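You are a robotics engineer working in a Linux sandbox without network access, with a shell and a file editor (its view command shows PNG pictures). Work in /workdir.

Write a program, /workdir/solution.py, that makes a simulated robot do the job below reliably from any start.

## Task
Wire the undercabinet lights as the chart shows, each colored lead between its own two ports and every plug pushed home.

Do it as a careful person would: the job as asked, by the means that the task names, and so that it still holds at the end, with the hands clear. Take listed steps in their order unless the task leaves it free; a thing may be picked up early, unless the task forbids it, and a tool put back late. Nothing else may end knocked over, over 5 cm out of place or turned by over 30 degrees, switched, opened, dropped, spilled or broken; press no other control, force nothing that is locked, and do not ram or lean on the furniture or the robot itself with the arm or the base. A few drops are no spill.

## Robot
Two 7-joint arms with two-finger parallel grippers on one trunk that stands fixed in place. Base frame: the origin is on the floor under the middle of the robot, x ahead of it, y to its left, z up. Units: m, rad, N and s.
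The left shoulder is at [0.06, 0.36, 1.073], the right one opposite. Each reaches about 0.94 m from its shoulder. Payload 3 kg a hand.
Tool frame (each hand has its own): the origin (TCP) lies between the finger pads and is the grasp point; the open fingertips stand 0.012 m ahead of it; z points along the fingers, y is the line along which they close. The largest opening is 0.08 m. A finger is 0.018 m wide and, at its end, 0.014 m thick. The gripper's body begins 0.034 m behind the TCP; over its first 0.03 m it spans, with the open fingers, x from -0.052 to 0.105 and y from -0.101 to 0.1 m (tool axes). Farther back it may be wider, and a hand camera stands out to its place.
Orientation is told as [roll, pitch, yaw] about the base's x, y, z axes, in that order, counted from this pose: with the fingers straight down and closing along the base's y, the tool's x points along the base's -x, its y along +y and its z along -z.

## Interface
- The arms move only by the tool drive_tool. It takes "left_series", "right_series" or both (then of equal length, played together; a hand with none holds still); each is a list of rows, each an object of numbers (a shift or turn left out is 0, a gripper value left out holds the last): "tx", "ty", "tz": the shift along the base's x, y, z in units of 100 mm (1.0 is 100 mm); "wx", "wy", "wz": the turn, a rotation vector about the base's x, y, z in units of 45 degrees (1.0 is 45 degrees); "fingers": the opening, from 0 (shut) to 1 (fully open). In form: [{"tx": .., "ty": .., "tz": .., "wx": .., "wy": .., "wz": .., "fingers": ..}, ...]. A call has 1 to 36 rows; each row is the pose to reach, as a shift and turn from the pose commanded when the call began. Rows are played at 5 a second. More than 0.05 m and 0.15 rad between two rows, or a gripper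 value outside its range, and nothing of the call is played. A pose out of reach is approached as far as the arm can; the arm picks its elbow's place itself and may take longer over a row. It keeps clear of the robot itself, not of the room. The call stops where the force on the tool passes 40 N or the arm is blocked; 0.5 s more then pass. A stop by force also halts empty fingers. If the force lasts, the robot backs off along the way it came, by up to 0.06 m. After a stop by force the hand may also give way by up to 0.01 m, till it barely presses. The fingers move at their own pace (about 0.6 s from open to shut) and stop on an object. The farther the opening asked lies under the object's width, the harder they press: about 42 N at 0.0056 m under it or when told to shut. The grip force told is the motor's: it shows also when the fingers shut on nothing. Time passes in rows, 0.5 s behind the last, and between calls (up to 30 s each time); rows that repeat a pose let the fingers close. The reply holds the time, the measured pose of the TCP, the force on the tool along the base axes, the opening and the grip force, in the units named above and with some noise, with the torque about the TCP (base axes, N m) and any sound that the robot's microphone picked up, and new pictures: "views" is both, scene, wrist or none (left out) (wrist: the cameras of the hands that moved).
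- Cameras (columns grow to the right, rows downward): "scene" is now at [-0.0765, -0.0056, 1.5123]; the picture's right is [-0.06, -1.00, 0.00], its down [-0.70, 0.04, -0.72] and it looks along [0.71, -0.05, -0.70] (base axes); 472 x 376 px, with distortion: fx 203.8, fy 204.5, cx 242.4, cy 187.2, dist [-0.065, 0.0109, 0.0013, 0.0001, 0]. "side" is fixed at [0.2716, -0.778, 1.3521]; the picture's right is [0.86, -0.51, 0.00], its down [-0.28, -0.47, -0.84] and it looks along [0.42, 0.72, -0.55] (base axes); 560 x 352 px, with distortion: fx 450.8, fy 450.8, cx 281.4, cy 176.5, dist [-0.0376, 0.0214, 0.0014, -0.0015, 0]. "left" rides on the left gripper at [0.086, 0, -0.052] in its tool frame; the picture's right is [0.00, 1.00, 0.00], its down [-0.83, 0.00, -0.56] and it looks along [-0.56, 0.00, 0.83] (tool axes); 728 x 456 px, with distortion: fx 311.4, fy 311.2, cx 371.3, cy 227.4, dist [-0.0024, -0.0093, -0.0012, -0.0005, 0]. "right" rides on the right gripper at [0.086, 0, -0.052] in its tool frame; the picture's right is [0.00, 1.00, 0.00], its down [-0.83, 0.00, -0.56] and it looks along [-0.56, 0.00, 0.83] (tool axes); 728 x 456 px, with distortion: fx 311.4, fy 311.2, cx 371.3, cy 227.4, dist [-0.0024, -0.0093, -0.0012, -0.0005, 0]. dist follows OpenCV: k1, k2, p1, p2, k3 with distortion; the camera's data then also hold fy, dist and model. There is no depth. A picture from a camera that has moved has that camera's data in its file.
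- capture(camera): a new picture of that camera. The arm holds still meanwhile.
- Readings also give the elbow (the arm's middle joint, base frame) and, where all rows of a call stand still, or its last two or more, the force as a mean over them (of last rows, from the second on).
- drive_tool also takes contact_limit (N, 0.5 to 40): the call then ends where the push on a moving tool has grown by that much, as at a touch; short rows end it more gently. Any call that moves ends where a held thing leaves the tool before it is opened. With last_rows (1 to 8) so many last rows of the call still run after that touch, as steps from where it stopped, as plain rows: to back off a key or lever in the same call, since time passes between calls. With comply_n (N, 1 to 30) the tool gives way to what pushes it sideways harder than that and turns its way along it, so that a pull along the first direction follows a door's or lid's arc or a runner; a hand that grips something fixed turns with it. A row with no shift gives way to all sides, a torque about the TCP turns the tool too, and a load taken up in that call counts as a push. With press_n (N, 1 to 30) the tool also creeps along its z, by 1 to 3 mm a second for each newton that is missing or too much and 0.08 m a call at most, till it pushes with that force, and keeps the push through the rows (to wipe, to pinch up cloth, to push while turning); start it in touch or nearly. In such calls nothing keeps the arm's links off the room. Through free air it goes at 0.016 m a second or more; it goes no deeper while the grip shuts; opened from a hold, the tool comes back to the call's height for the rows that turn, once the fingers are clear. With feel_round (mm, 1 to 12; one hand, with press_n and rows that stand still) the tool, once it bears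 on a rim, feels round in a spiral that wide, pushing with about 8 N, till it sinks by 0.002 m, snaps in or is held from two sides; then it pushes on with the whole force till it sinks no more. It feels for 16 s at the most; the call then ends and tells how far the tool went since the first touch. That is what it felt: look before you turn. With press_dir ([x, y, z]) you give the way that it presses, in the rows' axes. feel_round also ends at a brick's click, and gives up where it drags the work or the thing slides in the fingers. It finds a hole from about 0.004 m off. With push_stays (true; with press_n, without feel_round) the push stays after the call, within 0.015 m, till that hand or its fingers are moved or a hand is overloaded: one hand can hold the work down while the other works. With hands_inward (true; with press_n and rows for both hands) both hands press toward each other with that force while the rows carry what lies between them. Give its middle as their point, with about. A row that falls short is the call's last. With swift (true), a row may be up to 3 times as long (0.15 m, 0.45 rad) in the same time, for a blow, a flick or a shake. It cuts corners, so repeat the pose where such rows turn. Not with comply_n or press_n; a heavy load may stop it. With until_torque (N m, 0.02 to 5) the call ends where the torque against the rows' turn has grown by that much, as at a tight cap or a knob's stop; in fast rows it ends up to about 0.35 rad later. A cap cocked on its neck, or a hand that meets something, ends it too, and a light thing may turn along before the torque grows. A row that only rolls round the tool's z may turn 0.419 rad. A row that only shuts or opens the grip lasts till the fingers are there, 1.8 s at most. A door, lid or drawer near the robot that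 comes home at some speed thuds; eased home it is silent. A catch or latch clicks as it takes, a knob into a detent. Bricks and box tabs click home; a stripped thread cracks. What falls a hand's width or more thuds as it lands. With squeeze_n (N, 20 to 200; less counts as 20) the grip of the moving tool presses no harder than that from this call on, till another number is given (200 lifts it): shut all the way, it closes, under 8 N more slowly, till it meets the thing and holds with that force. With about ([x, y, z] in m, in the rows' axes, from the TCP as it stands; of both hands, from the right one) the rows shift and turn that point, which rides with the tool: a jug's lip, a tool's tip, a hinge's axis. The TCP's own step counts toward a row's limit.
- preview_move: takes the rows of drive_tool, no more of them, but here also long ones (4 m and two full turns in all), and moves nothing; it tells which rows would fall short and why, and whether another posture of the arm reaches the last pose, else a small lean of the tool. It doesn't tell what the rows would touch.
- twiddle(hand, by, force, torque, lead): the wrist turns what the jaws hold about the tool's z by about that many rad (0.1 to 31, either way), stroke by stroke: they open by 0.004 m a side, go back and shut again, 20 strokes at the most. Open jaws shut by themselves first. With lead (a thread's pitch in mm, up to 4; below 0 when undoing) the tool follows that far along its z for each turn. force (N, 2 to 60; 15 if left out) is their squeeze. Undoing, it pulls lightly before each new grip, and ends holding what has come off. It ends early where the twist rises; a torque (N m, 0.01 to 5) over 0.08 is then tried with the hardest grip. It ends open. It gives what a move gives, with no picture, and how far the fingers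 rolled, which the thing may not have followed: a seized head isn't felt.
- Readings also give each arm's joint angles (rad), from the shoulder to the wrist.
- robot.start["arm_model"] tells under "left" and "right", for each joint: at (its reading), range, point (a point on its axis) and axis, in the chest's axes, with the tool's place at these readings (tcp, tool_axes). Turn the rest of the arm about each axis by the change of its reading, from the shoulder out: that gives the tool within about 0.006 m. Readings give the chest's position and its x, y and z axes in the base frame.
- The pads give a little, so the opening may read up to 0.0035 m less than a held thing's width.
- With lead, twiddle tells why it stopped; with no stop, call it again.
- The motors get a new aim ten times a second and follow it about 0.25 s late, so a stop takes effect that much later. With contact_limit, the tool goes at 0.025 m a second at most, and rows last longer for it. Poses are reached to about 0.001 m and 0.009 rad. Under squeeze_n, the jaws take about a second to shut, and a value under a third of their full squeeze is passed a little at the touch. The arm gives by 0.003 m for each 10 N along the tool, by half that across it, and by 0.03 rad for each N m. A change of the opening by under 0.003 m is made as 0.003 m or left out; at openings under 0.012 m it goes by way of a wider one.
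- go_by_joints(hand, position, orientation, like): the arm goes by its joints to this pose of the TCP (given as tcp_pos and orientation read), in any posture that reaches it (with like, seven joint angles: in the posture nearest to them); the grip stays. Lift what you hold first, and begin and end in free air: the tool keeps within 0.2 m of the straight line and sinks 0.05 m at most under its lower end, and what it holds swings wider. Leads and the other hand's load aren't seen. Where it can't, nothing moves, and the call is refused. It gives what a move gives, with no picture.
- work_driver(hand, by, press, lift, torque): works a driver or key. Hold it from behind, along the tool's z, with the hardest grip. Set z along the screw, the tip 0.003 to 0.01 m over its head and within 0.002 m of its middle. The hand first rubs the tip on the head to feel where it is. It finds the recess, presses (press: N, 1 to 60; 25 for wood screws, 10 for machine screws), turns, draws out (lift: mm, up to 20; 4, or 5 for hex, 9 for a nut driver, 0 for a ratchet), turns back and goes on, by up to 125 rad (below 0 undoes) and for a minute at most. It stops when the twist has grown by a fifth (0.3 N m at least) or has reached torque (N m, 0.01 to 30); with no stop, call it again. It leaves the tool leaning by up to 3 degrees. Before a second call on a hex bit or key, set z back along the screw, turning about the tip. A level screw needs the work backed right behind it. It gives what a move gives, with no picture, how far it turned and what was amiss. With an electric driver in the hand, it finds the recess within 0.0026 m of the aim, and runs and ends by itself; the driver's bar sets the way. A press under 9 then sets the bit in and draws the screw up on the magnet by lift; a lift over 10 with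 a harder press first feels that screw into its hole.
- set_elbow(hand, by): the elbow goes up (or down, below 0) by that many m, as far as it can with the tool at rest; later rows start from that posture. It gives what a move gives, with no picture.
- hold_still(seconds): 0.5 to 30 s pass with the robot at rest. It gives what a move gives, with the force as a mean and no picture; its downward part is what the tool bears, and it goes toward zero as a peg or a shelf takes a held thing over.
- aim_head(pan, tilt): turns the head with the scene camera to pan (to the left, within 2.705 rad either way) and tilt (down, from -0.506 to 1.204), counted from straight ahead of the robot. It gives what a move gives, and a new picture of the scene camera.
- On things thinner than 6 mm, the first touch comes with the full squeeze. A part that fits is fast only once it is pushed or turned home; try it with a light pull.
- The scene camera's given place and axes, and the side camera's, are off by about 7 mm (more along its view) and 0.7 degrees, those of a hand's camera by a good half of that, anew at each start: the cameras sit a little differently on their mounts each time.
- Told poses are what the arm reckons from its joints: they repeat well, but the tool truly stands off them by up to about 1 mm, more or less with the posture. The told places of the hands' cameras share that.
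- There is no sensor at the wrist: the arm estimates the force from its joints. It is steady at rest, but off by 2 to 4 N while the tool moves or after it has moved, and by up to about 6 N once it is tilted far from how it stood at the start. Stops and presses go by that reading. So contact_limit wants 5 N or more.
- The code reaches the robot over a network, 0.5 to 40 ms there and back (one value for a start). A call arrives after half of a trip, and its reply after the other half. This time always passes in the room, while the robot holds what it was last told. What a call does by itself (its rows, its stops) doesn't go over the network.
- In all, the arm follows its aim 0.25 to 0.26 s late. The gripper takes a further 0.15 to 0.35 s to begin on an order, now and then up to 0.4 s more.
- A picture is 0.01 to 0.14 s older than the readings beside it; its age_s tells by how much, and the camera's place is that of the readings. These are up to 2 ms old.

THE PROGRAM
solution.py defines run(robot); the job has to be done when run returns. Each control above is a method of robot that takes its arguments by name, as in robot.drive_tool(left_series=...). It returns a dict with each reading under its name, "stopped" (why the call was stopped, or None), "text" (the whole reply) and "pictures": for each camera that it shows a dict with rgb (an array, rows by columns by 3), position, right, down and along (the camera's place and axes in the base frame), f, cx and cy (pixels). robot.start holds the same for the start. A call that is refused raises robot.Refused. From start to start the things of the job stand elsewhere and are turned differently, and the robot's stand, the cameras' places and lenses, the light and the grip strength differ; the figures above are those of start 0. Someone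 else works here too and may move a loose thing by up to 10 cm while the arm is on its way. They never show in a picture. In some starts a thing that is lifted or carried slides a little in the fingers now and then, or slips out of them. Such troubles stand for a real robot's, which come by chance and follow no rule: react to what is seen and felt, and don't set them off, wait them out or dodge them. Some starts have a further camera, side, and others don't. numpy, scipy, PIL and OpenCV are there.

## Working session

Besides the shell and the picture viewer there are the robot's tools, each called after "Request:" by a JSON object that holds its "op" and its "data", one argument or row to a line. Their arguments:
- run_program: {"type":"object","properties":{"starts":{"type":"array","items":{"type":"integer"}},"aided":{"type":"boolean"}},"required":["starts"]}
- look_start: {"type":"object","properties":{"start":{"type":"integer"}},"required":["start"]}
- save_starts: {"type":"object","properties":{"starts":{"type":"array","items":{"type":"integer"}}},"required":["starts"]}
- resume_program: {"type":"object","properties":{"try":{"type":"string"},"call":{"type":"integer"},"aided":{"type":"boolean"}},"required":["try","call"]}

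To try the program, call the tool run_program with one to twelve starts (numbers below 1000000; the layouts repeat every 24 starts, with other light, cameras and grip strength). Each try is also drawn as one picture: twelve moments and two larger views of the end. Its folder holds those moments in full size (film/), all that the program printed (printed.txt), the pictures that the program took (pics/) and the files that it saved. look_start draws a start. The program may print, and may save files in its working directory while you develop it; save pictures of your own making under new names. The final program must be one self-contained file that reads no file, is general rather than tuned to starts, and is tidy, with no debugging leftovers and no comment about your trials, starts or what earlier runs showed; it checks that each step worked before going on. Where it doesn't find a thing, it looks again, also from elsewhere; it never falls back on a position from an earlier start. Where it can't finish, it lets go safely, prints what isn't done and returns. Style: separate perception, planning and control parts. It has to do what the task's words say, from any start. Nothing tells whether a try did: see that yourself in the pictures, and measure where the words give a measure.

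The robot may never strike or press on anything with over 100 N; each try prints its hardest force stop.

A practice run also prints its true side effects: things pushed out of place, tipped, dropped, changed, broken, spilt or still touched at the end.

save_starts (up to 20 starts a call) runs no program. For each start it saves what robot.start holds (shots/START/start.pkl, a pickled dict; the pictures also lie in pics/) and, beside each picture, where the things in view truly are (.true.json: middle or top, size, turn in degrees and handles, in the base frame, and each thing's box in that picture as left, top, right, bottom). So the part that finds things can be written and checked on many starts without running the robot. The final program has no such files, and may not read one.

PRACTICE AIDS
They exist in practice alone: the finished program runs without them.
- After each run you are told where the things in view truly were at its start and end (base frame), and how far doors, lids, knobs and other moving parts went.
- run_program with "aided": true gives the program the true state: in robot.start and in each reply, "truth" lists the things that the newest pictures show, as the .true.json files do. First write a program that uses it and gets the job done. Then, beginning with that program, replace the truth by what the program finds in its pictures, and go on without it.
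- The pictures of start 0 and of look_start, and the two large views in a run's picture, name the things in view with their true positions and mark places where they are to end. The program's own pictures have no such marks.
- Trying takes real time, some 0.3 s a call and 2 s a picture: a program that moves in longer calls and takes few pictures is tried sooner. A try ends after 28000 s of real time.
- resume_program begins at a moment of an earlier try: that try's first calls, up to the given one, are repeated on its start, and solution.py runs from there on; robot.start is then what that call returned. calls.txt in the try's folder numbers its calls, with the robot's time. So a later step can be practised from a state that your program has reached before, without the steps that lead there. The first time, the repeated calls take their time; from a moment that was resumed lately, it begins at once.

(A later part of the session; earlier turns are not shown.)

```bash
cd /workdir/dev && cat src/50_grasps.py src/55_order.py
```

```text
# --------------------------------------------------------------------------------------
# Planning: where the hand can go and how it takes hold
# --------------------------------------------------------------------------------------

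FINGER_HALF = 0.009  # this and the following: the hand in its tool frame
FINGERTIP = 0.012
FINGER_THICKNESS = 0.014
HAND_BOXES = np.array([[(-0.021, -0.101, -0.2), (0.021, 0.101, -0.034)],
                       [(-0.030, -0.101, -0.2), (0.030, 0.101, -0.060)],
                       [(-0.052, -0.017, -0.2), (0.0, 0.017, -0.045)],
                       [(0.060, -0.016, -0.2), (0.090, 0.016, -0.050)]])
HAND_POINTS = np.array([(x, y, high[2]) for low, high in HAND_BOXES
                        for x in np.linspace(low[0], high[0], 4) for y in np.linspace(low[1], high[1], 7)]
                       + [(0.105, y, -0.072) for y in (-0.016, 0.016)])
SHOULDERS = {"left": np.array([0.06, 0.36, 1.073]), "right": np.array([0.06, -0.36, 1.073])}
HEADING_RANGES = {"left": np.radians([-150, 85]), "right": np.radians([-85, 150])}
WRIST_REACH = 0.70
RELEASE_OPENING = 0.024
IMPOSSIBLE = 1000.0


def spare_reach(shoulder, places, axes):
    """How much farther the arm could stretch at these tool poses."""
    along = axes[..., 2]
    offset = places - 0.207 * along - shoulder
    outward = unit(offset - (offset * along).sum(-1, keepdims=True) * along)
    return WRIST_REACH - np.linalg.norm(offset - 0.088 * outward, axis=-1)


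def reach_cost(shoulder, places, axes):
    spare = spare_reach(shoulder, places, axes)
    return np.where(spare > 0.0, 0.3 * ramp(spare, 0.04, 0.0) + 0.1 * ramp(spare, 0.3, 0.0), IMPOSSIBLE)


def finger_corners(openings):
    """The corners of the fingertips in the tool frame, for each opening."""
    signs = np.array(list(itertools.product((-1, 1), (-1, 1))))
    corners = np.empty((len(openings), 4, 3))
    corners[..., 0], corners[..., 2] = signs[:, 0] * FINGER_HALF, FINGERTIP
    corners[..., 1] = signs[:, 1] * (openings[:, None] / 2 + FINGER_THICKNESS)
    return corners


def fixture_cost(places, axes, openings):
    """The cost of the hand coming too near the devices, the bench top or its front edge."""
    body = np.einsum("nij,mj->nmi", axes, HAND_POINTS) + places[:, None]
    tips = np.einsum("nij,nmj->nmi", axes, finger_corners(openings)) + places[:, None]
    points = np.concatenate([body, tips], 1)
    room = np.maximum(-points[..., 0], points[..., 2] - DEVICE_TOP).min(1)
    room = np.minimum(room, body[..., 2].min(1) - 0.012)
    refused = (room < 0.003) | (places[:, 0] < 0.01 - BENCH_DEPTH)
    return np.where(refused, IMPOSSIBLE, 0.5 * ramp(room, 0.008, 0.003))


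def bare_places(views, shoulder):
    """Two places of the bench top, free of leads, that the hand on this shoulder can touch."""
    outward = np.sign(shoulder[1]) * np.arange(0.14, 0.4, 0.01)
    places = np.array(list(itertools.product(np.arange(0.04 - BENCH_DEPTH, -0.064, 0.01), outward, [0.0])))
    costs = share_of_leads(views, places) + 0.02 * (abs(places[:, 1]) + reach_cost(shoulder, places, FINGERS_DOWN))
    first = places[costs.argmin()]
    return first, places[(costs + (np.linalg.norm(places - first, axis=1) < 0.06)).argmin()]


def spheres_of(plug, body=True, cord=slice(None)):
    """Rows of centre, radius, and the costs of meeting the sphere with a finger or the hand's body."""
    rows = [(*centre, CORD_RADIUS, 6.0, 0.3) for centre in plug.cord[cord]]
    if body:
        cost = 12.0 if plug.port is None else 100.0
        rows += [(*plug.pose.apply((x, 0.0, 0.0)), radius, cost, cost) for x, radius in (
            (0.021, 0.003), (0.008, 0.008), (0.001, 0.008), (-0.006, 0.008), (-0.016, 0.0045), (-0.021, 0.004))]
    return np.reshape(rows, (-1, 6))


def clutter_cost(places, axes, openings, spheres, margin=0.0):
    """The cost of what the hand would land on or shut in, coming down along its fingers."""
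    near = (spheres[:, :2] > places[:, :2].min(0) - 0.13) & (spheres[:, :2] < places[:, :2].max(0) + 0.13)
    spheres = spheres[near.all(1)]
    local = (spheres[:, :3] - places[:, None]) @ axes
    radii, finger_costs, body_costs = spheres[:, 3:].T
    x, y, z = np.moveaxis(local, 2, 0)
    outer = np.reshape(openings, (-1, 1)) / 2 + FINGER_THICKNESS + 0.012 * ramp(z, -0.006, -0.026)
    room = np.maximum.reduce([abs(x) - FINGER_HALF, abs(y) - outer, z - FINGERTIP + 0.002]) - radii
    cost = (finger_costs * ramp(room, 0.005 + margin, -0.002) ** 2).max(1, initial=0.0)
    high = spheres[:, 2] > 0.015
    for start, end in HAND_BOXES:
        room = np.maximum(start - local[:, high], local[:, high] - end).max(-1) - radii[high]
        cost += (body_costs[high] * ramp(room, 0.004, -0.001) ** 2).max(1, initial=0.0)
    return cost


@dataclass(frozen=True, eq=False)
class Scene:
    """What the planner knows; misses are tool poses at which taking hold has failed."""

    plugs: list
    ports: np.ndarray
    shoulders: dict
    misses: list

    def partners(self, plug):
        return [other for other in self.plugs if other.colour == plug.colour and other is not plug]

    def spheres_around(self, plug, partner_cord=slice(None)):
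        """The spheres of all the other plugs and their cords."""
        return np.vstack([np.zeros((0, 6))] + [
            spheres_of(other, cord=partner_cord if other.colour == plug.colour else slice(None))
            for other in self.plugs if other is not plug])

    def repetition_cost(self, places, axes):
        return sum(3.0 * (np.linalg.norm(places - miss.p, axis=1) < 0.008) * (axes[..., 1] @ miss.axes[:, 1] > 0.97)
                   for miss in self.misses)


@dataclass(frozen=True, eq=False)
class Grasp:
    """A way to take hold.

    grip is the plug's pose in the tool frame once the fingers are shut, and tail the
    length of cord between the fingers and the plug.
    """

    side: str
    tool: Pose
    opening: float
    tail: float
    grip: Pose
    cost: float

    @property
    def on_cord(self):
        return self.tail > 0.0


class Holds:
    """The many ways to close the fingers on one spot (a pose along a lead), as arrays."""

    def __init__(self, plug, spot, tail, spheres, scene, reverse=False):
        self.tail, on_cord = tail, tail > 0.0
        twist, tilt, slack, raised = (a.ravel() for a in np.meshgrid(
            np.radians([0, -10, 10, -20, 20, -32, 32]), np.radians([6, 12, 18, 24]), (0.013, 0.007),
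            [0.0] if on_cord else (0.0, 0.004)))
        heading, rise = (spot.heading + np.pi, -spot.rise) if reverse else (spot.heading, spot.rise)
        width = 2 * (CORD_RADIUS if on_cord else PLUG_HALF)
        self.headings = wrap(heading + twist)
        self.axes = tool_axes(self.headings, tilt + rise)
        self.openings = width / np.cos(twist) + 2 * FINGER_HALF * np.tan(abs(twist)) + slack
        sag = -np.einsum("nj,nmj->nm", self.axes[:, 2], finger_corners(self.openings)).min(1)
        lowest = (max(0.0, spot.p[2] - 0.016) if on_cord
                  else max(0.0012, spot.p[2] - 0.006 - FINGER_HALF * abs(np.sin(rise))))
        self.places = spot.p - 0.007 * self.axes[..., 2]
        self.places[:, 2] = lowest + raised + sag
        self.costs = (0.8 * (twist / 0.5) ** 2 + 1.5 * abs(tilt - np.radians(12)) + 0.4 * (slack < 0.01)
                      + 1.5 * (raised > 0) + fixture_cost(self.places, self.axes, self.openings)
                      + clutter_cost(self.places, self.axes, self.openings, spheres)
                      + scene.repetition_cost(self.places, self.axes))
        plug_places = spot.p + frame(twist) @ (plug.pose.p - spot.p)
        self.grip_places = np.einsum("nji,nj->ni", self.axes, plug_places - self.places)
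        self.grip_axes = self.axes.transpose(0, 2, 1) @ frame(plug.pose.heading + twist, plug.pose.rise)

    def best(self, side, shoulder, extra_costs):
        low, high = HEADING_RANGES[side]
        usable = (self.headings > low) & (self.headings < high)
        costs = np.where(usable, self.costs + reach_cost(shoulder, self.places, self.axes), IMPOSSIBLE) + extra_costs
        k = costs.argmin()
        return Grasp(side, Pose(self.places[k], self.axes[k]), self.openings[k], self.tail,
                     Pose(self.grip_places[k], self.grip_axes[k]), costs[k])


def body_spot(plug, along):
    return plug.pose @ Pose(np.array([along, 0.0, 0.0]), np.eye(3))


def cord_spot(plug, k):
    x, y, z = unit(plug.cord[k - 1] - plug.cord[k + 1])
    return Pose(plug.cord[k], frame(np.arctan2(y, x), np.clip(np.arcsin(z), -0.2, 0.2)))


def wiring_grasp(plug, mouth, scene):
    """The best grasp with which one hand can take the plug and push it into this port."""
    spheres = np.vstack([scene.spheres_around(plug), spheres_of(plug, False, slice(12, None))])
    grasps = []
    for along, extra in ((-0.002, 0.0), (-0.005, 0.15), (-0.008, 0.7)):
        holds = Holds(plug, body_spot(plug, along), 0.0, spheres, scene)
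        axes = holds.grip_axes.transpose(0, 2, 1)
        places = home_pose(mouth).p - np.einsum("nij,nj->ni", axes, holds.grip_places)
        at_port = extra + fixture_cost(places, axes, np.full(len(places), RELEASE_OPENING))
        grasps += [holds.best(side, shoulder, at_port + reach_cost(shoulder, places + (0.01, 0.0, 0.0), axes))
                   for side, shoulder in scene.shoulders.items()]
    return min(grasps, key=lambda grasp: grasp.cost)


def shifting_grasps(plug, scene):
    """For each hand, the best grasp on the plug or its cord that is good enough to move it."""
    spheres = scene.spheres_around(plug)
    spots = [(cord_spot(plug, k), path_length(plug.cord[:k + 1]), 0.6 + 0.1 * k)
             for k in range(1, min(len(plug.cord) - 2, 26), 2)]
    if not plug.hidden:
        spots += [(body_spot(plug, along), 0.0, 20 * abs(along)) for along in (0.008, 0.001, -0.006, -0.011)]
    grasps = {side: [] for side in scene.shoulders}
    for spot, tail, extra in spots:
        for reverse in (False, True)[:1 + (abs(spot.heading) > 1.0)]:
            holds = Holds(plug, spot, tail, spheres, scene, reverse)
            for side, shoulder in scene.shoulders.items():
                grasps[side].append(holds.best(side, shoulder, extra))
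    return [min(group, key=lambda grasp: grasp.cost) for group in grasps.values() if group]


def resting_place(grasp, plug, mouth, scene):
    """Where to lay a held plug so that it is easy to wire: the tool's pose and its cost."""
    x, y, heading = (a.ravel() for a in np.meshgrid(np.arange(-0.2, -0.06, 0.015),
                                                    plug.pose.p[1] + np.arange(-0.15, 0.151, 0.015),
                                                    np.radians([0, -25, 25, -60, 60])))
    spots = np.stack([x, y, np.full_like(x, PLUG_HALF)], 1)
    held = grasp.tool @ grasp.grip
    turn = wrap(heading - held.heading)
    axes = frame(turn) @ grasp.tool.axes
    places = spots + frame(turn) @ (grasp.tool.p - held.p)
    places[:, 2] = grasp.tool.p[2] + 0.001 - (0.0 if grasp.on_cord else max(held.p[2] - PLUG_HALF, 0.0))
    slack = grasp.on_cord * np.linalg.norm(grasp.grip.p)
    moved = np.linalg.norm(spots - plug.pose.p, axis=1)

    costs = 2.0 * moved + 4.0 * ramp(moved, 0.02 + 0.5 * slack, 0.01) + 4.0 * abs(y - mouth[1]) + 1.2 * heading ** 2
    costs += 0.3 * abs(turn) + ramp(x, -0.1, -0.06) * (1.0 + 6.0 * abs(heading)) + 0.5 * ramp(x, -0.17, -0.2)
    for partner in scene.partners(plug):
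        span = np.linalg.norm(spots - partner.pose.p, axis=1)
        costs += 5.0 * ramp(span, 0.19, 0.28) + 2.0 * ramp(span, 0.07, 0.03)
        if partner.port is not None:
            stretch = np.linalg.norm(places - partner.cord[0], axis=1) / (CORD_LENGTH - grasp.tail)
            costs += 8.0 * ramp(stretch, 0.7, 0.88) + IMPOSSIBLE * (stretch > 0.88)
            costs += 3.0 * ramp((y - partner.pose.p[1]) * np.sign(mouth[1] - partner.pose.p[1]), 0.06, 0.02)
    low, high = HEADING_RANGES[grasp.side]
    tool_heading = Pose(grasp.tool.p, grasp.tool.axes @ FINGERS_DOWN).heading + turn
    costs[(tool_heading < low) | (tool_heading > high) | (abs(turn) > 2.4)] = IMPOSSIBLE
    costs += fixture_cost(places, axes, np.full(len(places), grasp.opening))
    costs += reach_cost(scene.shoulders[grasp.side], places, axes)
    usual = tool_axes(0.0, np.radians(18))
    onward = [np.minimum(spare_reach(shoulder, spots + 0.008 * UP, usual), 0.02)
              for shoulder in scene.shoulders.values() if spare_reach(shoulder, mouth + 0.008 * UP, usual) > -0.01]
    costs += 30.0 * (0.02 - np.max(onward or [0.0], 0))

    few = np.argsort(costs)[:400]
    spheres = scene.spheres_around(plug, partner_cord=slice(14))
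    costs = costs[few] + 0.5 * clutter_cost(places[few], axes[few], grasp.opening, spheres)
    costs += clutter_cost(spots[few] + (-0.003, 0.0, 0.007), tool_axes(heading[few], np.radians(12)),
                          0.027, spheres, margin=0.012 + 0.2 * slack)
    best = few[costs.argmin()]
    return Pose(places[best], axes[best]), costs.min()


# --------------------------------------------------------------------------------------
# Planning: what to do next
# --------------------------------------------------------------------------------------

SHIFTING_COST = 2.0


def winding(plug):
    """How far the cord turns to the left on its way from the plug, counted from straight back."""
    steps = np.diff(np.vstack([plug.pose.p, plug.cord[:31]]), axis=0)
    return np.unwrap(np.r_[plug.pose.heading, np.arctan2(-steps[:, 1], -steps[:, 0])])[-1]


def assign_ports(plugs, ports, chart):
    """The port for each loose plug, chosen so that its lead ends up without a twist."""
    targets = {}
    for colour in COLOURS:
        loose = [plug for plug in plugs if plug.colour == colour and plug.port is None]
        free = [port for port, wanted in enumerate(chart)
                if wanted == colour and all(plug.port != port for plug in plugs)]
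        if len(loose) < len(free):
            free.sort(key=lambda port: min((abs(ports[port, 1] - plug.pose.p[1]) for plug in loose), default=0))
        targets.update(zip(sorted(loose, key=lambda plug: -winding(plug) - 8.0 * plug.pose.p[1]), free))
    return targets


def hanging_loop(left, right):
    """The plan view of a springy lead between the poses of its left and right plug."""
    start, end = (pose.apply((SLEEVE_END, 0.0, 0.0))[:2] for pose in (left, right))
    s = (np.arange(40) + 0.5) / 40
    straight = left.heading + np.pi + (np.pi + right.heading - left.heading) * s
    bends = np.stack([s * (1 - s), s * (1 - s) * (1 - 2 * s)], 1)

    def cord(shape):
        angles = straight + bends @ shape
        return start + np.cumsum(np.stack([np.cos(angles), np.sin(angles)], 1), 0) * CORD_LENGTH / len(s)

    shape = least_squares(lambda shape: np.r_[cord(shape)[-1] - end, 0.0005 * shape], np.zeros(2), max_nfev=20).x
    return np.vstack([left.p[:2], start, cord(shape), right.p[:2]])


def covering(points, plug, doubt):
    """From 0 to 1: how likely these points (plan view) keep the fingers off the plug."""
    x, y = ((points - plug.pose.p[:2]) @ frame(plug.pose.heading)[:2, :2]).T
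    room = np.maximum(abs(x + 0.004) - 0.011, abs(y) - 0.026).min()
    return float(ramp(room, doubt, -doubt / 2))


def covering_by_lead(pair, wired, loose, targets, ports):
    """How much one lead covers each loose plug once these of its plugs are wired."""
    pair = sorted(pair, key=lambda plug: targets.get(plug, plug.port))
    if not wired or len(pair) < 2:
        points = np.vstack([spheres_of(plug)[:, :2] for plug in pair])
        return np.array([0.0 if plug in pair else covering(points, plug, 0.004) for plug in loose])
    loop = hanging_loop(*(home_pose(ports[targets[plug]]) if plug in wired else plug.pose for plug in pair))
    wired_end = (loop if pair[0] in wired else loop[::-1])[:len(loop) // 3]
    doubt = 0.025 if any(plug in loose and plug not in wired for plug in pair) else 0.015
    return np.array([covering(wired_end if plug in pair else loop, plug, doubt) for plug in loose])


def trouble_ahead(targets, scene):
    """For each loose plug: how much covering is still to come, at best, if it is wired first."""
    loose = list(targets)
    pairs = [pair for colour in COLOURS if (pair := [plug for plug in scene.plugs if plug.colour == colour])]

    @cache
    def covered(lead, wired):
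        return covering_by_lead(pairs[lead], wired, loose, targets, scene.ports)

    @cache
    def least(wired):
        now = sum(covered(lead, wired.intersection(pair)) for lead, pair in enumerate(pairs))
        return min((now[k] + least(wired | {plug}) for k, plug in enumerate(loose) if plug not in wired), default=0.0)

    return {plug: least(frozenset([plug])) for plug in loose}


@dataclass(frozen=True, eq=False)
class Errand:
    """Take a plug and wire it to its port or, if rest is given, only lay it down there."""

    plug: Plug
    port: int
    grasp: Grasp | None
    cost: float
    rest: Pose | None = None


def plan_errand(plug, port, scene, shifting):
    errands = [Errand(plug, port, None, IMPOSSIBLE)]
    if shifting:
        for grasp in shifting_grasps(plug, scene):
            if grasp.cost < IMPOSSIBLE:
                rest, cost = resting_place(grasp, plug, scene.ports[port], scene)
                errands.append(Errand(plug, port, grasp, SHIFTING_COST + grasp.cost + 0.3 * cost, rest))
    elif not plug.hidden:
        grasp = wiring_grasp(plug, scene.ports[port], scene)
        errands.append(Errand(plug, port, grasp, grasp.cost))
    return min(errands, key=lambda errand: errand.cost)


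def next_errand(scene, chart, tries):
    """The most promising errand, or None; tries counts earlier errands by port and kind."""
    targets = assign_ports(scene.plugs, scene.ports, chart)
    ahead = trouble_ahead(targets, scene)
    best, least = None, IMPOSSIBLE / 10
    for shifting, (plug, port) in itertools.product((False, True), targets.items()):
        burden = (2.5 * (ahead[plug] - min(ahead.values())) + (1.5 if shifting else 0.5) * tries[port, shifting]
                  + 4.0 * plug.hidden)
        if burden + SHIFTING_COST * shifting < least:
            errand = plan_errand(plug, port, scene, shifting)
            if errand.cost + burden < least:
                best, least = errand, errand.cost + burden
    return best
```

```bash
cd /workdir/dev && cat src/70_arms.py src/75_hand.py
```

```text
# --------------------------------------------------------------------------------------
# Control: moving the arms
# --------------------------------------------------------------------------------------

FULL_OPENING = 0.08
ROWS_PER_SECOND = 5
TRAVEL, CARRY, CREEP = 0.24, 0.16, 0.025  # speeds in m/s


@dataclass(frozen=True, eq=False)
class Step:
    """Go straight to a tool pose (None: stay), with the fingers set to this opening."""

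    pose: Pose | None = None
    speed: float = TRAVEL
    opening: float | None = None


class Arm:
    """One arm: its readings, its commanded pose, and its own reckoning of camera and bench."""

    def __init__(self, side, readings):
        self.side = side
        self.sign = 1.0 if side == "left" else -1.0
        self.bench = SAME_PLACE
        self.mount = SAME_PLACE
        self.read(readings)
        self.aim = self.measured

    def read(self, readings):
        turn = Rotation.from_euler("xyz", readings[f"{self.side}_orientation"]).as_matrix()
        self.measured = Pose(np.array(readings[f"{self.side}_tcp_pos"], float), turn @ FINGERS_DOWN)
        self.opening = readings[f"{self.side}_gripper_width"]
        self.force = np.array(readings[f"{self.side}_wrist_force"], float)

    @property
    def pose(self):
        return self.bench.inverse() @ self.measured

    @property
    def shoulder(self):
        return self.bench.inverse().apply(SHOULDERS[self.side])

    def is_at(self, pose, distance, angle):
        return (np.linalg.norm(pose.p - self.pose.p) < distance
                and np.linalg.norm(turn_between(pose.axes, self.pose.axes)) < angle)

    def view(self, picture, opening=None):
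        return View(picture, self.opening if opening is None else opening, self.mount, self.bench.inverse())

    def within_reach(self, pose):
        """The pose, drawn toward the shoulder as far as the arm's length asks."""
        lack = max(0.02 - spare_reach(self.shoulder, pose.p, pose.axes), 0.0)
        return pose.shifted(1.2 * lack * unit((self.shoulder - pose.p) * (1.0, 1.0, 0.0)))

    def waypoints(self, steps):
        """One pose (base frame) and opening for each row."""
        points, start = [], self.aim
        for step in steps:
            end = start if step.pose is None else self.bench @ step.pose
            shift, turn = end.p - start.p, turn_between(start.axes, end.axes)
            count = int(np.ceil(max(np.linalg.norm(shift) * ROWS_PER_SECOND / step.speed,
                                    np.linalg.norm(turn) / 0.145, 1.0)))
            points += [(Pose(start.p + share * shift, Rotation.from_rotvec(share * turn).as_matrix() @ start.axes),
                        step.opening) for share in np.arange(1, count + 1) / count]
            start = end
        return points

    def row(self, pose, opening):
        values = np.r_[(pose.p - self.aim.p) / 0.1, turn_between(self.aim.axes, pose.axes) / (np.pi / 4)]
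        row = dict(zip(("tx", "ty", "tz", "wx", "wy", "wz"), values.tolist()))
        return row if opening is None else {**row, "fingers": float(opening / FULL_OPENING)}


class Arms:
    """Both arms, driven together."""

    def __init__(self, robot):
        self.robot = robot
        self.by_side = {side: Arm(side, robot.start) for side in SIDES}

    def __iter__(self):
        return iter(self.by_side.values())

    def other(self, arm):
        return next(other for other in self if other is not arm)

    def move(self, plans, pressing=False, look=False, **options):
        """Play each arm's steps and return the last reply; a stop ends the move."""
        paths = {arm: arm.waypoints(steps) for arm, steps in plans.items()}
        length = max(map(len, paths.values()))
        for first in range(0, length, 36):
            rows = range(first, min(first + 36, length))
            pieces = {arm: [path[min(k, len(path) - 1)] for k in rows] for arm, path in paths.items()}
            series = {f"{arm.side}_series": [arm.row(*point) for point in piece] for arm, piece in pieces.items()}
            views = {"views": "wrist"} if look and rows.stop == length else {}
            reply = self.robot.drive_tool(**series, **views, **options)
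            for arm in self:
                arm.read(reply)
            for arm, piece in pieces.items():
                arm.aim = piece[-1][0]
                strayed = not pressing and not arm.is_at(arm.bench.inverse() @ arm.aim, 0.0016, 0.025)
                if reply["stopped"] or strayed or "press_n" in options:
                    arm.aim = arm.measured
            if reply["stopped"]:
                break
        return reply

    def photograph(self, plans):
        """Move, come to rest, and return a picture from each hand that was given steps."""
        reply = self.move({arm: steps + [Step()] for arm, steps in plans.items()}, look=True)
        pictures = reply.get("pictures") or {}
        return {arm: pictures.get(arm.side) or self.capture(arm) for arm in plans}

    def capture(self, arm):
        """A picture from a hand at rest; its next rows then count from where it truly came to stand."""
        arm.aim = arm.measured
        return self.robot.capture(camera=arm.side)["pictures"][arm.side]


def touch_bench(arms, places):
    """Touch the bench top lightly at a place for each arm, and return how high each found it."""

    def fingertips_at(arm, height, speed):
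        return [Step(Pose(places[arm] + (height + FINGERTIP) * UP, FINGERS_DOWN), speed, 0.0)]

    tops = {}
    for height in (0.07, 0.024):
        arms.move({arm: fingertips_at(arm, height, TRAVEL) for arm in arms})
    for arm in arms:
        if not arms.move({arm: fingertips_at(arm, -0.016, 0.5 * CREEP)}, contact_limit=7.0)["stopped"]:
            arms.move({each: fingertips_at(each, 0.1, CARRY) for each in arms})
            raise Trouble("the bench top is not where it seemed to be")
        tops[arm] = arm.pose.p[2] - FINGERTIP
        arms.move({arm: fingertips_at(arm, 0.07, CARRY)})
    return tops


# --------------------------------------------------------------------------------------
# Control: handling a plug
# --------------------------------------------------------------------------------------

CARRY_HEIGHT = 0.064
STAND_OFF = 0.038  # how far short of home the plug is lined up with its port
PIN_LENGTH = PIN_TIP - PLUG_FRONT
TAUT = 14.0  # the pull in N at which a carried lead counts as caught


class Setback(Exception):
    """A step did not work; the hand lets go and the scene is looked at afresh."""


def backed_off(pose, distance):
    return pose.shifted(-distance * pose.axes[:, 2])


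def rest_step(arm):
    """Out of the other arm's way and well above the bench."""
    return Step(Pose(np.array([-0.24, arm.shoulder[1] + 0.06 * arm.sign, 0.23]), FINGERS_DOWN))


class Handling:
    """One hand's dealings with one plug."""

    def __init__(self, arms, grasp):
        self.arms = arms
        self.arm = arms.by_side[grasp.side]
        self.grasp = grasp
        self.grip = grasp.grip

    def move(self, *steps, **options):
        return self.arms.move({self.arm: list(steps)}, **options)

    @property
    def plug_pose(self):
        return self.arm.pose @ self.grip

    def tool_for(self, plug_pose):
        return plug_pose @ self.grip.inverse()

    def hover(self):
        """Bring the hand over the plug, the other out of its way, and return a close view."""
        other = self.arms.other(self.arm)
        above = backed_off(self.grasp.tool, 0.06)
        steps = [Step(backed_off(above, 0.05), TRAVEL, self.grasp.opening), Step(above), Step()]
        self.arms.move({other: [rest_step(other)], self.arm: steps})
        if not self.arm.is_at(above, 0.005, 0.05):
            raise Setback("the hand did not get over the plug")
        return self.arm.view(self.arms.capture(self.arm))

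    def take(self, grasp):
        """Come down on the plug and shut the fingers."""
        self.grasp, self.grip = grasp, grasp.grip
        above = backed_off(grasp.tool, 0.06)
        steps = [Step(backed_off(grasp.tool, 0.035), CARRY, grasp.opening)]
        if not self.arm.is_at(above, 0.003, 0.03) or abs(self.arm.opening - grasp.opening) > 0.003:
            steps[:0] = [Step(above, CARRY, grasp.opening)] * 2
        self.move(*steps)
        self.move(Step(grasp.tool, CREEP), pressing=True, contact_limit=10.0)
        if not self.arm.is_at(grasp.tool, 0.005, 0.04):
            raise Setback("something kept the fingers from coming down")
        self.move(Step(opening=0.0), pressing=True)
        if not grasp.on_cord:
            x, _, z = self.arm.pose.inverse().apply((grasp.tool @ grasp.grip).p)
            self.grip = Pose(np.array([x, 0.0, z]), grasp.grip.axes)
        self.check_hold()

    def check_hold(self):
        low, high = (0.0008, 0.0145) if self.grasp.on_cord else (2 * PLUG_HALF - 0.0035, 2 * PLUG_HALF + 0.001)
        if not low < self.arm.opening < high:
            raise Setback("the fingers do not hold the plug")

    def carry_to(self, tool):
        """Take the plug clear of the devices, up, over and down; return whether the lead allowed it."""
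        pose, steps = self.arm.pose, []
        if not self.grasp.on_cord and self.plug_pose.apply((PIN_TIP, 0.0, 0.0))[0] > -0.002:
            pose = pose.shifted((-0.004 - PIN_LENGTH, 0.0, 0.0))
            steps.append(Step(pose, CARRY))
        steps += [Step(way.shifted(max(CARRY_HEIGHT - (way @ self.grip).p[2], 0.0) * UP), CARRY) for way in (pose, tool)]
        return not self.move(*steps, Step(tool, CARRY), contact_limit=TAUT)["stopped"]

    def line_up(self, mouth):
        """Carry the plug in front of its port and see how it now sits in the fingers."""
        ahead = self.tool_for(home_pose(mouth).shifted((-STAND_OFF, 0.0, 0.0)))
        arrived = self.carry_to(ahead) and self.arm.is_at(ahead, 0.006, 0.06)
        self.check_hold()
        if not arrived:
            self.set_down(self.grasp.tool)
            raise Setback("the plug could not be carried to its port")
        view = self.arm.view(self.arms.capture(self.arm))
        error = pin_height_error(view, self.plug_pose)
        self.grip = self.grip.shifted(self.grip.axes[:, 2] * error * ramp(abs(error), 0.0008, 0.002))
        return view

    def push_home(self, mouth):
        """Push the plug into the port, feeling for the hole if need be; return whether it holds."""
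        home = home_pose(mouth)

        def go(limit, speed, *depths):
            steps = [Step(self.tool_for(home.shifted((depth, 0.0, 0.0))), speed) for depth in depths]
            return self.move(*steps, pressing=True, contact_limit=limit)

        def feel():
            return self.move(Step(), Step(), pressing=True, press_n=20.0, feel_round=7.0,
                             press_dir=self.arm.bench.axes[:, 0].tolist())

        def snapped(reply):
            return "snap" in reply["text"]

        def gap():
            return home.p[0] - self.plug_pose.p[0]

        if snapped(go(12.0, CREEP, -0.018, -0.003)):
            return True
        if gap() < PIN_LENGTH + 0.001 and snapped(go(33.0, 0.7 * CREEP, 0.009)):
            return True
        if snapped(feel()):
            return True
        home = Pose(np.r_[home.p[0], self.plug_pose.p[1:]], home.axes)
        if snapped(go(40.0, CREEP, 0.012)):
            return True
        go(5.0, CREEP, 0.0 - gap())
        return bool(go(10.0, 0.4 * CREEP, -PIN_LENGTH)["stopped"]) and gap() < 0.003

    def plug_in(self, mouth):
        self.line_up(mouth)
        return self.push_home(mouth)

    def set_down(self, tool):
        """Set the plug down at this tool pose or, if its lead is caught, short of it."""
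        if not self.carry_to(tool.shifted(0.012 * UP)):
            self.check_hold()
            self.give_way()
            tool = self.arm.pose.shifted((tool.p[2] - self.arm.pose.p[2]) * UP)
        self.move(Step(tool, CREEP), pressing=True, contact_limit=8.0)

    def give_way(self):
        """Follow the pull of a taut cord a little way, but not toward the devices if they are near."""
        pose = self.arm.pose
        shift = 0.025 * unit(self.arm.force @ self.arm.bench.axes * (1.0, 1.0, 0.0))
        shift[0] = min(shift[0], max(-0.07 - pose.p[0], 0.0))
        self.move(Step(pose.shifted(shift), CARRY), contact_limit=TAUT)

    def let_go(self, warily):
        """Ease off any push, open the fingers a little and draw the hand up, freeing it from cords."""
        self.move(Step(self.arm.pose, CARRY), Step(opening=max(self.arm.opening, RELEASE_OPENING)), pressing=True)
        for opening in (None, 0.05, 0.0, 0.03):
            up = backed_off(self.arm.pose, max(0.12 - self.arm.pose.p[2], 0.0))
            if not self.move(Step(up, CARRY, opening), **({"contact_limit": TAUT} if warily else {}))["stopped"]:
                return
            warily = True
            self.give_way()
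```

```bash
cd /workdir/dev && cat src/90_job.py tail.py lib.py build.sh ov.sh
```

```text
# --------------------------------------------------------------------------------------
# The job
# --------------------------------------------------------------------------------------

MOST_ERRANDS = 40

# Places to look from, for both hands at once: x, the distance to the hand's own side,
# a shift to the left, z, and the tilt and heading in degrees.
OVERVIEW = ((0.60, 0.19, 0.0, 0.0, 0, 0), (0.66, 0.19, -0.06, -0.03, 12, 30),
            (0.70, 0.19, 0.0, -0.05, 22, 0), (0.66, 0.19, 0.06, -0.03, 12, -30))
PORT_VIEWS = (((-0.12, 0.19, 0.07, 0.2, 15, -35), (-0.10, 0.19, 0.0, 0.14, 25, 0), (-0.12, 0.19, -0.07, 0.2, 15, 35)),
              ((-0.12, 0.28, 0.0, 0.14, 25, 0),), ((-0.12, 0.14, 0.0, 0.14, 30, 0),))
SURVEYS = (((-0.08, 0.15, 0.0, 0.21, -15, 0), (-0.17, 0.24, 0.0, 0.19, 0, 0)),
           ((-0.12, 0.36, 0.0, 0.22, -8, 0), (-0.24, 0.15, 0.0, 0.22, -8, 0)),
           ((-0.09, 0.27, 0.0, 0.17, -15, 0), (-0.2, 0.15, 0.0, 0.17, 0, 0)))
INSPECTION = ((-0.07, 0.14, 0.0, 0.15, -15, 0), (-0.07, 0.26, 0.0, 0.15, -15, 0))
CHART_VIEWS = ((-0.08, 0.0, 0.0, 0.26, 40, 0), (-0.04, 0.06, 0.0, 0.28, 45, 0), (-0.14, -0.05, 0.0, 0.26, 45, 0))
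ASIDE = (-0.18, 0.36, 0.0, 0.22, 5, 0)


def lookout(arm, place):
    x, outward, shift, z, tilt, heading = place
    pose = Pose(np.array([x, outward * arm.sign + shift, z]), tool_axes(np.radians(heading), np.radians(tilt)))
    return [Step(arm.within_reach(pose), TRAVEL, FULL_OPENING)]


def first_that_works(attempt, choices):
    """The result of the attempt for the first choice with which it raises no Trouble."""
    for choice in choices[:-1]:
        try:
            return attempt(choice)
        except Trouble:
            continue
    return attempt(choices[-1])


class Setup:
    """Finds the bench, the chart and the ports, and calibrates the hand cameras on the way."""

    def __init__(self, arms):
        self.arms = arms
        self.album = {arm: [(arms.robot.start["pictures"][arm.side], arm.opening)] for arm in arms}
        self.middle = 0.6 * np.mean([arm.pose.p[1] for arm in arms]) - 0.03
        self.height = min(arm.pose.p[2] for arm in arms) - 0.05

    def photograph(self, places):
        for arm, picture in self.arms.photograph({arm: lookout(arm, place) for arm, place in places.items()}).items():
            self.album[arm].append((picture, arm.opening))

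    def views(self, arm):
        return [arm.view(*entry) for entry in self.album[arm]]

    def find_bench(self, shift):
        """Look around from high above for the bench and the row of devices, then feel for the top."""
        for place in np.array(OVERVIEW) + (shift, 0.0, self.middle + shift, self.height, 0.0, 0.0):
            self.photograph(dict.fromkeys(self.arms, place))
        mounts, points = {}, {}
        for arm in self.arms:
            views = self.views(arm)
            mounts[arm], points[arm] = calibrate_mount(views, matched_features(views), (24.0, 9.0, 3.0, 1.8))
        cloud = np.vstack(list(points.values()))
        bench = find_bench(cloud, rough_top(cloud))
        for arm in self.arms:
            arm.mount, arm.bench = mounts[arm], bench
        views = [view for arm in self.arms for view in self.views(arm)[-len(OVERVIEW):]]
        touches = [bare_places(views, arm.shoulder) for arm in self.arms]
        tops = [touch_bench(self.arms, dict(zip(self.arms, places))) for places in zip(*touches)]
        for arm in self.arms:
            arm.bench = arm.bench.shifted(min(top[arm] for top in tops) * UP)

    def read_chart(self, choice):
        place, arm = choice
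        self.photograph({arm: place, self.arms.other(arm): ASIDE})
        return read_chart(arm.view(*self.album[arm][-1]))

    def find_ports(self, places):
        """Look at the devices from close by, settle where each arm reckons them, and find the ports."""
        for place in places:
            self.photograph(dict.fromkeys(self.arms, place))
        for arm in [*self.arms] * 2:
            mount, bench = refine_calibration(self.views(arm))
            arm.mount, arm.bench = arm.mount @ mount, arm.bench @ bench
        for arm in self.arms:
            arm.mount = arm.mount.shifted((-finger_offset(self.views(arm)), 0.0, 0.0))
        gap = sideways_gap(*map(self.views, self.arms))
        for arm in self.arms:
            arm.bench = arm.bench.shifted(arm.bench.axes[:, 1] * arm.sign * gap / 2)
        return find_ports([view for arm in self.arms for view in self.views(arm)], 2 * len(COLOURS))

    def ports_and_chart(self):
        first_that_works(self.find_bench, (0.0, -0.04, 0.04))
        ports = first_that_works(self.find_ports, PORT_VIEWS)
        nearer_first = sorted(self.arms, key=lambda arm: abs(arm.shoulder[1]))
        return ports, first_that_works(self.read_chart, list(itertools.product(CHART_VIEWS, nearer_first)))


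class Wiring:
    """Surveys the leads and runs errands until every plug is home."""

    def __init__(self, arms, ports, chart):
        self.arms, self.ports, self.chart = arms, ports, chart
        self.filled = set()
        self.tries = Counter()
        self.misses = []

    def look_from(self, places):
        return [arm.view(picture) for place in places
                for arm, picture in self.arms.photograph({arm: lookout(arm, place) for arm in self.arms}).items()]

    def survey(self):
        """Find the plugs and choose an errand, looking from further places while no sure one turns up."""
        views = []
        for places in SURVEYS:
            views += self.look_from(places)
            self.filled = {port for port in self.filled if not has_left_port(views, self.chart[port], self.ports[port])}
            scene = Scene(find_plugs(views, self.ports, self.chart, self.filled), self.ports,
                          {arm.side: arm.shoulder for arm in self.arms}, self.misses)
            errand = next_errand(scene, self.chart, self.tries)
            if errand and not errand.plug.hidden:
                break
        return errand, scene, views

    def all_home(self):
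        """Once every port counts as filled, look closely whether each plug still sits home."""
        if len(self.filled) == len(self.ports):
            views = self.look_from(INSPECTION)
            self.filled = {port for port in self.filled if not any(
                test(views, self.chart[port], self.ports[port]) for test in (has_left_port, stands_out))}
        return len(self.filled) == len(self.ports)

    @staticmethod
    def confirm(errand, scene, views, close_view):
        """The errand and the scene, corrected by a close view."""
        if any(has_moved(close_view, plug) for plug in scene.plugs if plug.port is None):
            raise Setback("a lead has moved")
        if errand.plug.hidden:
            return errand, scene
        colour, side, views = errand.plug.colour, errand.grasp.side, views + [close_view]
        pose = settle_plug(views, colour, errand.plug.pose)
        plug = Plug(colour, pose, trace_cord(views, colour, pose))
        scene = replace(scene, plugs=[plug if other is errand.plug else other for other in scene.plugs])
        better = plan_errand(plug, errand.port, replace(scene, shoulders={side: scene.shoulders[side]}),
                             errand.rest is not None)
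        if better.cost > errand.cost + 2.0:
            raise Setback("the plug is harder to take than it seemed")
        return better, scene

    def carry_out(self, errand, scene, views):
        hand = Handling(self.arms, errand.grasp)
        mouth = self.ports[errand.port]
        self.tries[errand.port, errand.rest is not None] += 1
        try:
            errand, scene = self.confirm(errand, scene, views, hand.hover())
            hand.take(errand.grasp)
            if errand.rest is not None:
                hand.set_down(errand.rest)
            elif hand.plug_in(mouth):
                self.filled.add(errand.port)
            else:
                hand.set_down(resting_place(errand.grasp, errand.plug, mouth, scene)[0])
        except (Setback, self.arms.robot.Refused):
            self.misses.append(errand.grasp.tool)
        hand.let_go(warily=errand.port not in self.filled)

    def wire(self):
        for _ in range(MOST_ERRANDS):
            errand, scene, views = self.survey()
            if errand is None:
                break
            self.carry_out(errand, scene, views)
            if self.all_home():
                break
        self.arms.move({arm: [rest_step(arm)] for arm in self.arms})

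    def report(self):
        missing = [f"{colour} in port {port + 1} from the left"
                   for port, colour in enumerate(self.chart) if port not in self.filled]
        return "Not done: " + ", ".join(missing) + "." if missing else "All plugs are home."


def run(robot):
    arms = Arms(robot)
    try:
        wiring = Wiring(arms, *Setup(arms).ports_and_chart())
    except Trouble as trouble:
        print(f"Nothing is wired: {trouble}.")
        return
    wiring.wire()
    print(wiring.report())


# ---- development logging ----
import pickle as _pk, time as _tm, traceback as _tb
_L=[];_N=[0];_T=[0.0];_f=open('log.txt','w');_JOB=[None];_TR=[None]
def _log(*a):
    _f.write(' '.join(str(np.round(x,4).tolist()) if isinstance(x,(np.ndarray,float)) else str(x) for x in a)+'\n');_f.flush()
class _Robot:
    def __init__(s,r): s.r=r;s.start=r.start;s.Refused=r.Refused
    def __getattr__(s,n):
        def call(**k):
            rep=getattr(s.r,n)(**k);_N[0]+=1;_T[0]=rep.get('time_s',_T[0])
            if rep.get('truth'): _TR[0]=rep['truth']
            o={a:b for a,b in k.items() if not a.endswith('_series')}
            x=[l for l in rep['text'].split('\n') if any(w in l for w in('heard','short','felt','feel','note'))]
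            sd=[a[:-7] for a in k if a.endswith('_series')]
            _log('  #%d'%_N[0],n,'t',_T[0],[(a[0],len(k[a+'_series'])) for a in sd],o or '',*[(np.array(rep[a+'_tcp_pos']).tolist(),np.round(rep[a+'_wrist_force']).tolist(),rep[a+'_gripper_width']) for a in sd if len(sd)==1],rep.get('stopped') or '',x or '')
            return rep
        return call
def _pp(p): return '%s h%.0f r%.0f'%(np.round(p.p*1000,1).tolist(),np.degrees(p.heading),np.degrees(p.rise))
def _vs(v): return dict(p=v.pose.p,axes=v.pose.axes,told=v.told,opening=v.opening,mount=(v.mount.p,v.mount.axes))
def _ps(p): return (p.colour,p.pose.p,p.pose.axes,p.cord,p.port,p.hidden)
def _es(e): return dict(plug=_ps(e.plug),port=e.port,side=e.grasp.side,tool=(e.grasp.tool.p,e.grasp.tool.axes),opening=e.grasp.opening,tail=e.grasp.tail,grip=(e.grasp.grip.p,e.grasp.grip.axes),cost=e.cost,rest=e.rest and (e.rest.p,e.rest.axes))
def _el(e): return '%s->%d %s %s cost %.2f plug %s open %.0f tilt %.0f tw %.0f grip %s'%(e.plug.colour,e.port,e.grasp.side,'WIRE' if e.rest is None else 'SHIFT '+_pp(e.rest@e.grasp.grip),e.cost,_pp(e.plug.pose),e.grasp.opening*1000,np.degrees(np.arcsin(e.grasp.grip.axes[2,0])),np.degrees(wrap((e.grasp.tool@e.grasp.grip).heading-e.plug.pose.heading)),np.round(e.grasp.grip.p*1000,1).tolist())
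def _wrap(o,n,after):
    f=o[n] if isinstance(o,dict) else getattr(o,n)
    def g(*a,**k):
        t=_tm.process_time()
        try: r=f(*a,**k)
        except (Setback,Trouble) as e:
            _log('!!',n,type(e).__name__,e);raise
        after(r,_tm.process_time()-t,*a);return r
    o.__setitem__(n,g) if isinstance(o,dict) else setattr(o,n,g)
def _rec(kind,**k):
    _L.append(dict(kind=kind,call=_N[0],t=_T[0],truth=_TR[0],**k))
def _a_view(r,t,v,pic,*a): v.told=(tuple(pic['position']),tuple(pic['along']),_N[0])
_wrap(View,'__init__',_a_view)
def _a_cal(r,t,j,*a): _log('calibrated',t,*[(a.side,np.round(a.mount.p*1000,1).tolist(),np.round(a.bench.p*1000,1).tolist(),float(round(np.degrees(a.bench.heading),2))) for a in j.arms])
_wrap(Setup,'find_bench',_a_cal);_wrap(Setup,'find_ports',_a_cal);_wrap(Setup,'read_chart',lambda *a:0)
def _a_ports(r,t,j):
    _log('ports',r[0][:,1],r[0][0,2],''.join(c[0] if c!='black' else 'k' for c in r[1]));_rec('setup',ports=r[0],chart=r[1],arms={a.side:(a.mount.p,a.mount.axes,a.bench.p,a.bench.axes) for a in j.arms})
_wrap(Setup,'ports_and_chart',_a_ports)
def _a_survey(r,t,j):
    e,scene,views=r;plugs=scene.plugs;_log('SURVEY',sum(x['kind']=='survey' for x in _L),'cpu %.1f'%t,'views',len(views),'plugs',len(plugs),[p.colour for p in plugs if p.hidden] or '','filled',sorted(j.filled),e and _el(e));_rec('survey',views=[_vs(v) for v in views],plugs=[_ps(p) for p in plugs],errand=e and _es(e),filled=set(j.filled),tries=dict(j.tries),misses=[(m.p,m.axes) for m in j.misses])
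_wrap(Wiring,'survey',_a_survey)
def _a_look(r,t,j,places):
    if places is INSPECTION:
        _rec('inspect',views=[_vs(v) for v in r]);_log('INSPECT',[round(1000*float((fit_plug(r,c,home_pose(m).shifted((-0.002,0,0)),np.array([0.008,0.001,0.001,0.01,0.01,0.02])).p-home_pose(m).p)[0]),1) for c,m in zip(j.chart,j.ports)])
_wrap(Wiring,'look_from',_a_look)
def _a_hover(r,t,h): _rec('hover',view=_vs(r))
_wrap(Handling,'hover',_a_hover)
def _a_conf(r,t,*a): _log(' confirm cpu %.1f'%t,_el(r[0]));_rec('confirm',errand=_es(r[0]))
_wrap(Wiring,'confirm',_a_conf);Wiring.confirm=staticmethod(Wiring.confirm)
_wrap(Handling,'take',lambda r,t,h,e:_rec('take',tool=(h.arm.pose.p,h.arm.pose.axes),grip=(h.grip.p,h.grip.axes)))
def _a_line(r,t,h,m): _rec('line',view=_vs(r),tool=(h.arm.pose.p,h.arm.pose.axes),grip=(h.grip.p,h.grip.axes),side=h.arm.side)
_wrap(Handling,'line_up',_a_line);_wrap(globals(),'pin_height_error',lambda r,*a:abs(r)>0.0015 and _log(' PIN %.1f'%(1000*r)))
def _a_push(r,t,h,m): _log(' PUSH','ok' if r else 'FAILED',_pp(h.plug_pose));_rec('push',ok=r,tool=(h.arm.pose.p,h.arm.pose.axes))
_wrap(Handling,'push_home',_a_push)
_run=run
def run(robot):
    try: _run(_Robot(robot))
    except Exception: _log(_tb.format_exc());print(_tb.format_exc()[-600:])
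    _log('END',_T[0]);_pk.dump(_L,open('log.pkl','wb'))
import glob,json,pickle,os,sys,time
from PIL import Image
HERE=os.path.dirname(os.path.abspath(__file__))
for _f in sorted(glob.glob(HERE+'/src/*.py')): exec(compile(open(_f).read(),_f,'exec'))
def picture(path):
    d=json.load(open(path.replace('.png','.json')));d['rgb']=np.array(Image.open(path).convert('RGB'));return d
def truth(s):
    T={}
    for f in glob.glob(f'{HERE}/../shots/{s%24}/pics/*.true.json'):
        for t in json.load(open(f))['things']:
            if 'plug' in t['name']: T[(t['name'].split()[0],tuple(t['centre']))]=t
    return [(k[0],np.array(k[1]),np.radians(t['yaw']+90),t['tilt']) for k,t in T.items()]
def save(im,name='a'): Image.fromarray(np.clip(im,0,255).astype(np.uint8)).save(f'{HERE}/../v/{name}.png')
RGB={'red':(255,40,40),'yellow':(255,220,0),'blue':(40,100,255),'black':(200,0,200),'white':(255,255,255),'green':(0,220,0)}
def paint(v):
    return sum(np.clip(v.evidence[c][...,None]*0.5+0.5,0,1)*(v.evidence[c][...,None]>-0.9)*(abs(v.evidence[c][...,None])>1e-6)*np.clip(v.evidence[c][...,None]+0.3,0,1)*np.array(RGB[c]) for c in COLOURS)
def crop_overlay(v,pose,size=0.045,px=300,img=None):
    c=v.project(pose.p);r=size*v.pixels_per_metre(pose.p);k=px/(2*r)
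    M=np.array([[k,0,px/2-k*c[0]],[0,k,px/2-k*c[1]]])
    im=cv2.warpAffine(v.rgb if img is None else img,M,(px,px),flags=cv2.INTER_CUBIC)
    for q in v.project(np.vstack([outline(pose,v.pose.p)[0],pose.apply([[PIN_TIP,0,0]])])):
        cv2.circle(im,tuple(np.round(M@np.r_[q,1]).astype(int)),1,(0,255,255),-1)
    return im
def grid(tiles,cols):
    tiles=list(tiles)+[tiles[0]*0]*(-len(tiles)%cols)
    return np.vstack([np.hstack(tiles[i:i+cols]) for i in range(0,len(tiles),cols)])
def rr(p):
    h,r,ro=Rotation.from_matrix(p.axes).as_euler('ZYX',degrees=True);return -r,ro
def draw_leads(v,items):
    im=v.rgb.copy()
    for c,p,cord in items:
        cv2.polylines(im,[(v.project(cord)*8).round().astype(np.int32)],False,(0,255,255) if c!='white' else (0,0,255),1,cv2.LINE_AA,3)
        for q in v.project(outline(p,v.pose.p)[0]): cv2.circle(im,tuple(np.round(q).astype(int)),0,(0,255,255) if c!='white' else (0,0,255),-1)
    return im
def topview(plugs,ports,errand=None,k=1500,extra=()):
    im=np.full((int(0.33*k),int(1.0*k),3),(150,125,95),np.uint8)
    f=lambda P:(np.stack([(0.5-np.asarray(P)[...,1])*k,(0.03-np.asarray(P)[...,0])*k],-1)*8).round().astype(np.int32)
    cv2.line(im,(0,int(.03*k)),(k,int(.03*k)),(0,0,0))
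    for p in ports: cv2.circle(im,tuple(f(p)),24,(0,0,0),-1,cv2.LINE_AA,3)
    col=dict(RGB,black=(0,0,0))
    for p in plugs:
        cv2.polylines(im,[f(p.cord)],False,col[p.colour],4,cv2.LINE_AA,3)
        cv2.fillConvexPoly(im,f(p.pose.apply([(.014,.007,0),(.024,0,0),(.014,-.007,0),(-.012,-.007,0),(-.024,0,0),(-.012,.007,0)])),col[p.colour],cv2.LINE_AA,3)
    for e in extra: cv2.polylines(im,[f(e)],False,(255,255,255),1,cv2.LINE_AA,3)
    if errand:
        g=errand.grasp
        for T in [g.tool]+([errand.rest] if errand.rest else []):
            for s in (-1,1): cv2.polylines(im,[f(T.apply([(x,s*(g.opening/2+y),.012) for x,y in((-.009,0),(.009,0),(.009,.014),(-.009,.014))]))],True,(0,255,255),1,cv2.LINE_AA,3)
            cv2.polylines(im,[f(T.apply([(-.021,-.101,-.034),(.021,-.101,-.034),(.021,.101,-.034),(-.021,.101,-.034)]))],True,(0,255,255),1,cv2.LINE_AA,3)
        cv2.circle(im,tuple(f(ports[errand.port])),48,(0,255,255),1,cv2.LINE_AA,3)
    return im
class Run:
    def __init__(s,name):
        s.dir=f'{HERE}/../runs/{name}';s.L=pickle.load(open(s.dir+'/log.pkl','rb'));s.files={}
        for f in sorted(glob.glob(s.dir+'/pics/*.json')):
            if 'true' in f: continue
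            d=json.load(open(f));s.files.setdefault((tuple(d['position']),tuple(d['along'])),[]).append(f[:-5]+'.png')
        s.order={}
        for e in s.L:
            if e['kind']=='setup': s.ports=e['ports'];s.chart=e['chart'];s.bench={k:Pose(*a[2:]) for k,a in e['arms'].items()};s.sh={k:b.inverse().apply(SHOULDERS[k]) for k,b in s.bench.items()}
            for v in e.get('views',[])+([e['view']] if 'view' in e else []): s.order.setdefault(v['told'][:2],set()).add(v['told'][2])
    def view(s,v):
        fs=s.files[v['told'][:2]];calls=sorted(s.order[v['told'][:2]]);f=fs[len(fs)-len(calls)+calls.index(v['told'][2])]
        r=View(picture(f),v['opening'],Pose(*v['mount']));r.pose=Pose(v['p'],v['axes']);r.file=f;return r
    def plug(s,p): return Plug(p[0],Pose(p[1],p[2]),*p[3:])
    def errand(s,e):
        return Errand(s.plug(e['plug']),e['port'],Grasp(e['side'],Pose(*e['tool']),e['opening'],e.get('tail',0.01*bool(e.get('on_cord'))),Pose(*e['grip']),e['cost']),e['cost'],e['rest'] and Pose(*e['rest']))
    def of(s,kind): return [(i,e) for i,e in enumerate(s.L) if e['kind']==kind]
    def scene(s,e): return Scene([s.plug(p) for p in e['plugs']],s.ports,s.sh,[Pose(*m) for m in e.get('misses',[])])
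def el(e): return e and '%s->%d %s %s cost %.2f plug %s h%.0f tilt %.0f'%(e.plug.colour,e.port,e.grasp.side,'WIRE' if e.rest is None else 'SHIFT %s h%.0f d%.0f'%(((e.rest@e.grasp.grip).p[:2]*1000).round(),np.degrees((e.rest@e.grasp.grip).heading),1000*np.linalg.norm(e.grasp.grip.p)),e.cost,(e.plug.pose.p*1000).round(),np.degrees(e.plug.pose.heading),np.degrees(np.arcsin(e.grasp.grip.axes[2,0])))
#!/bin/bash
cd /workdir
if [ "$1" = final ]; then cat dev/src/*.py > solution.py; else cat dev/src/*.py dev/tail.py $2 > solution.py; fi
python3 -m py_compile solution.py && wc -l solution.py; rm -rf __pycache__
#!/bin/bash
# compact overview of runs
for d in "$@"; do echo "== $d"; grep -v '^  #' $d/log.txt | grep -v ^SURVEY | python3 -c "
import sys,re
o=[]
for l in sys.stdin:
    m=re.match(r' confirm cpu \S+ (\w+)->(\d+) (\w)\w+ (WIRE|SHIFT).*cost (\S+).*tilt (\S+) tw (\S+)',l)
    if m: o.append('%s%s%s%s:%.1f'%(m[1][:3],m[2],m[3],'' if m[4]=='WIRE' else '/S',float(m[5])))
    elif l.startswith(' PUSH ok'): o[-1]+='+'
    elif l.startswith('ports'): o.append('ports '+' '.join(l.split()[-2:]))
    elif l.startswith('calibrated'): pass
    else: o.append('<'+l.strip()[:110]+'>')
print(' '.join(o))"; echo "   feel: $(grep -c press_n $d/log.txt) thud: $(grep -c thud $d/log.txt) hidden: $(grep ^SURVEY $d/log.txt | grep -c "\['") wide: $(grep ^SURVEY $d/log.txt | grep -vc 'views 4')"; done
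```

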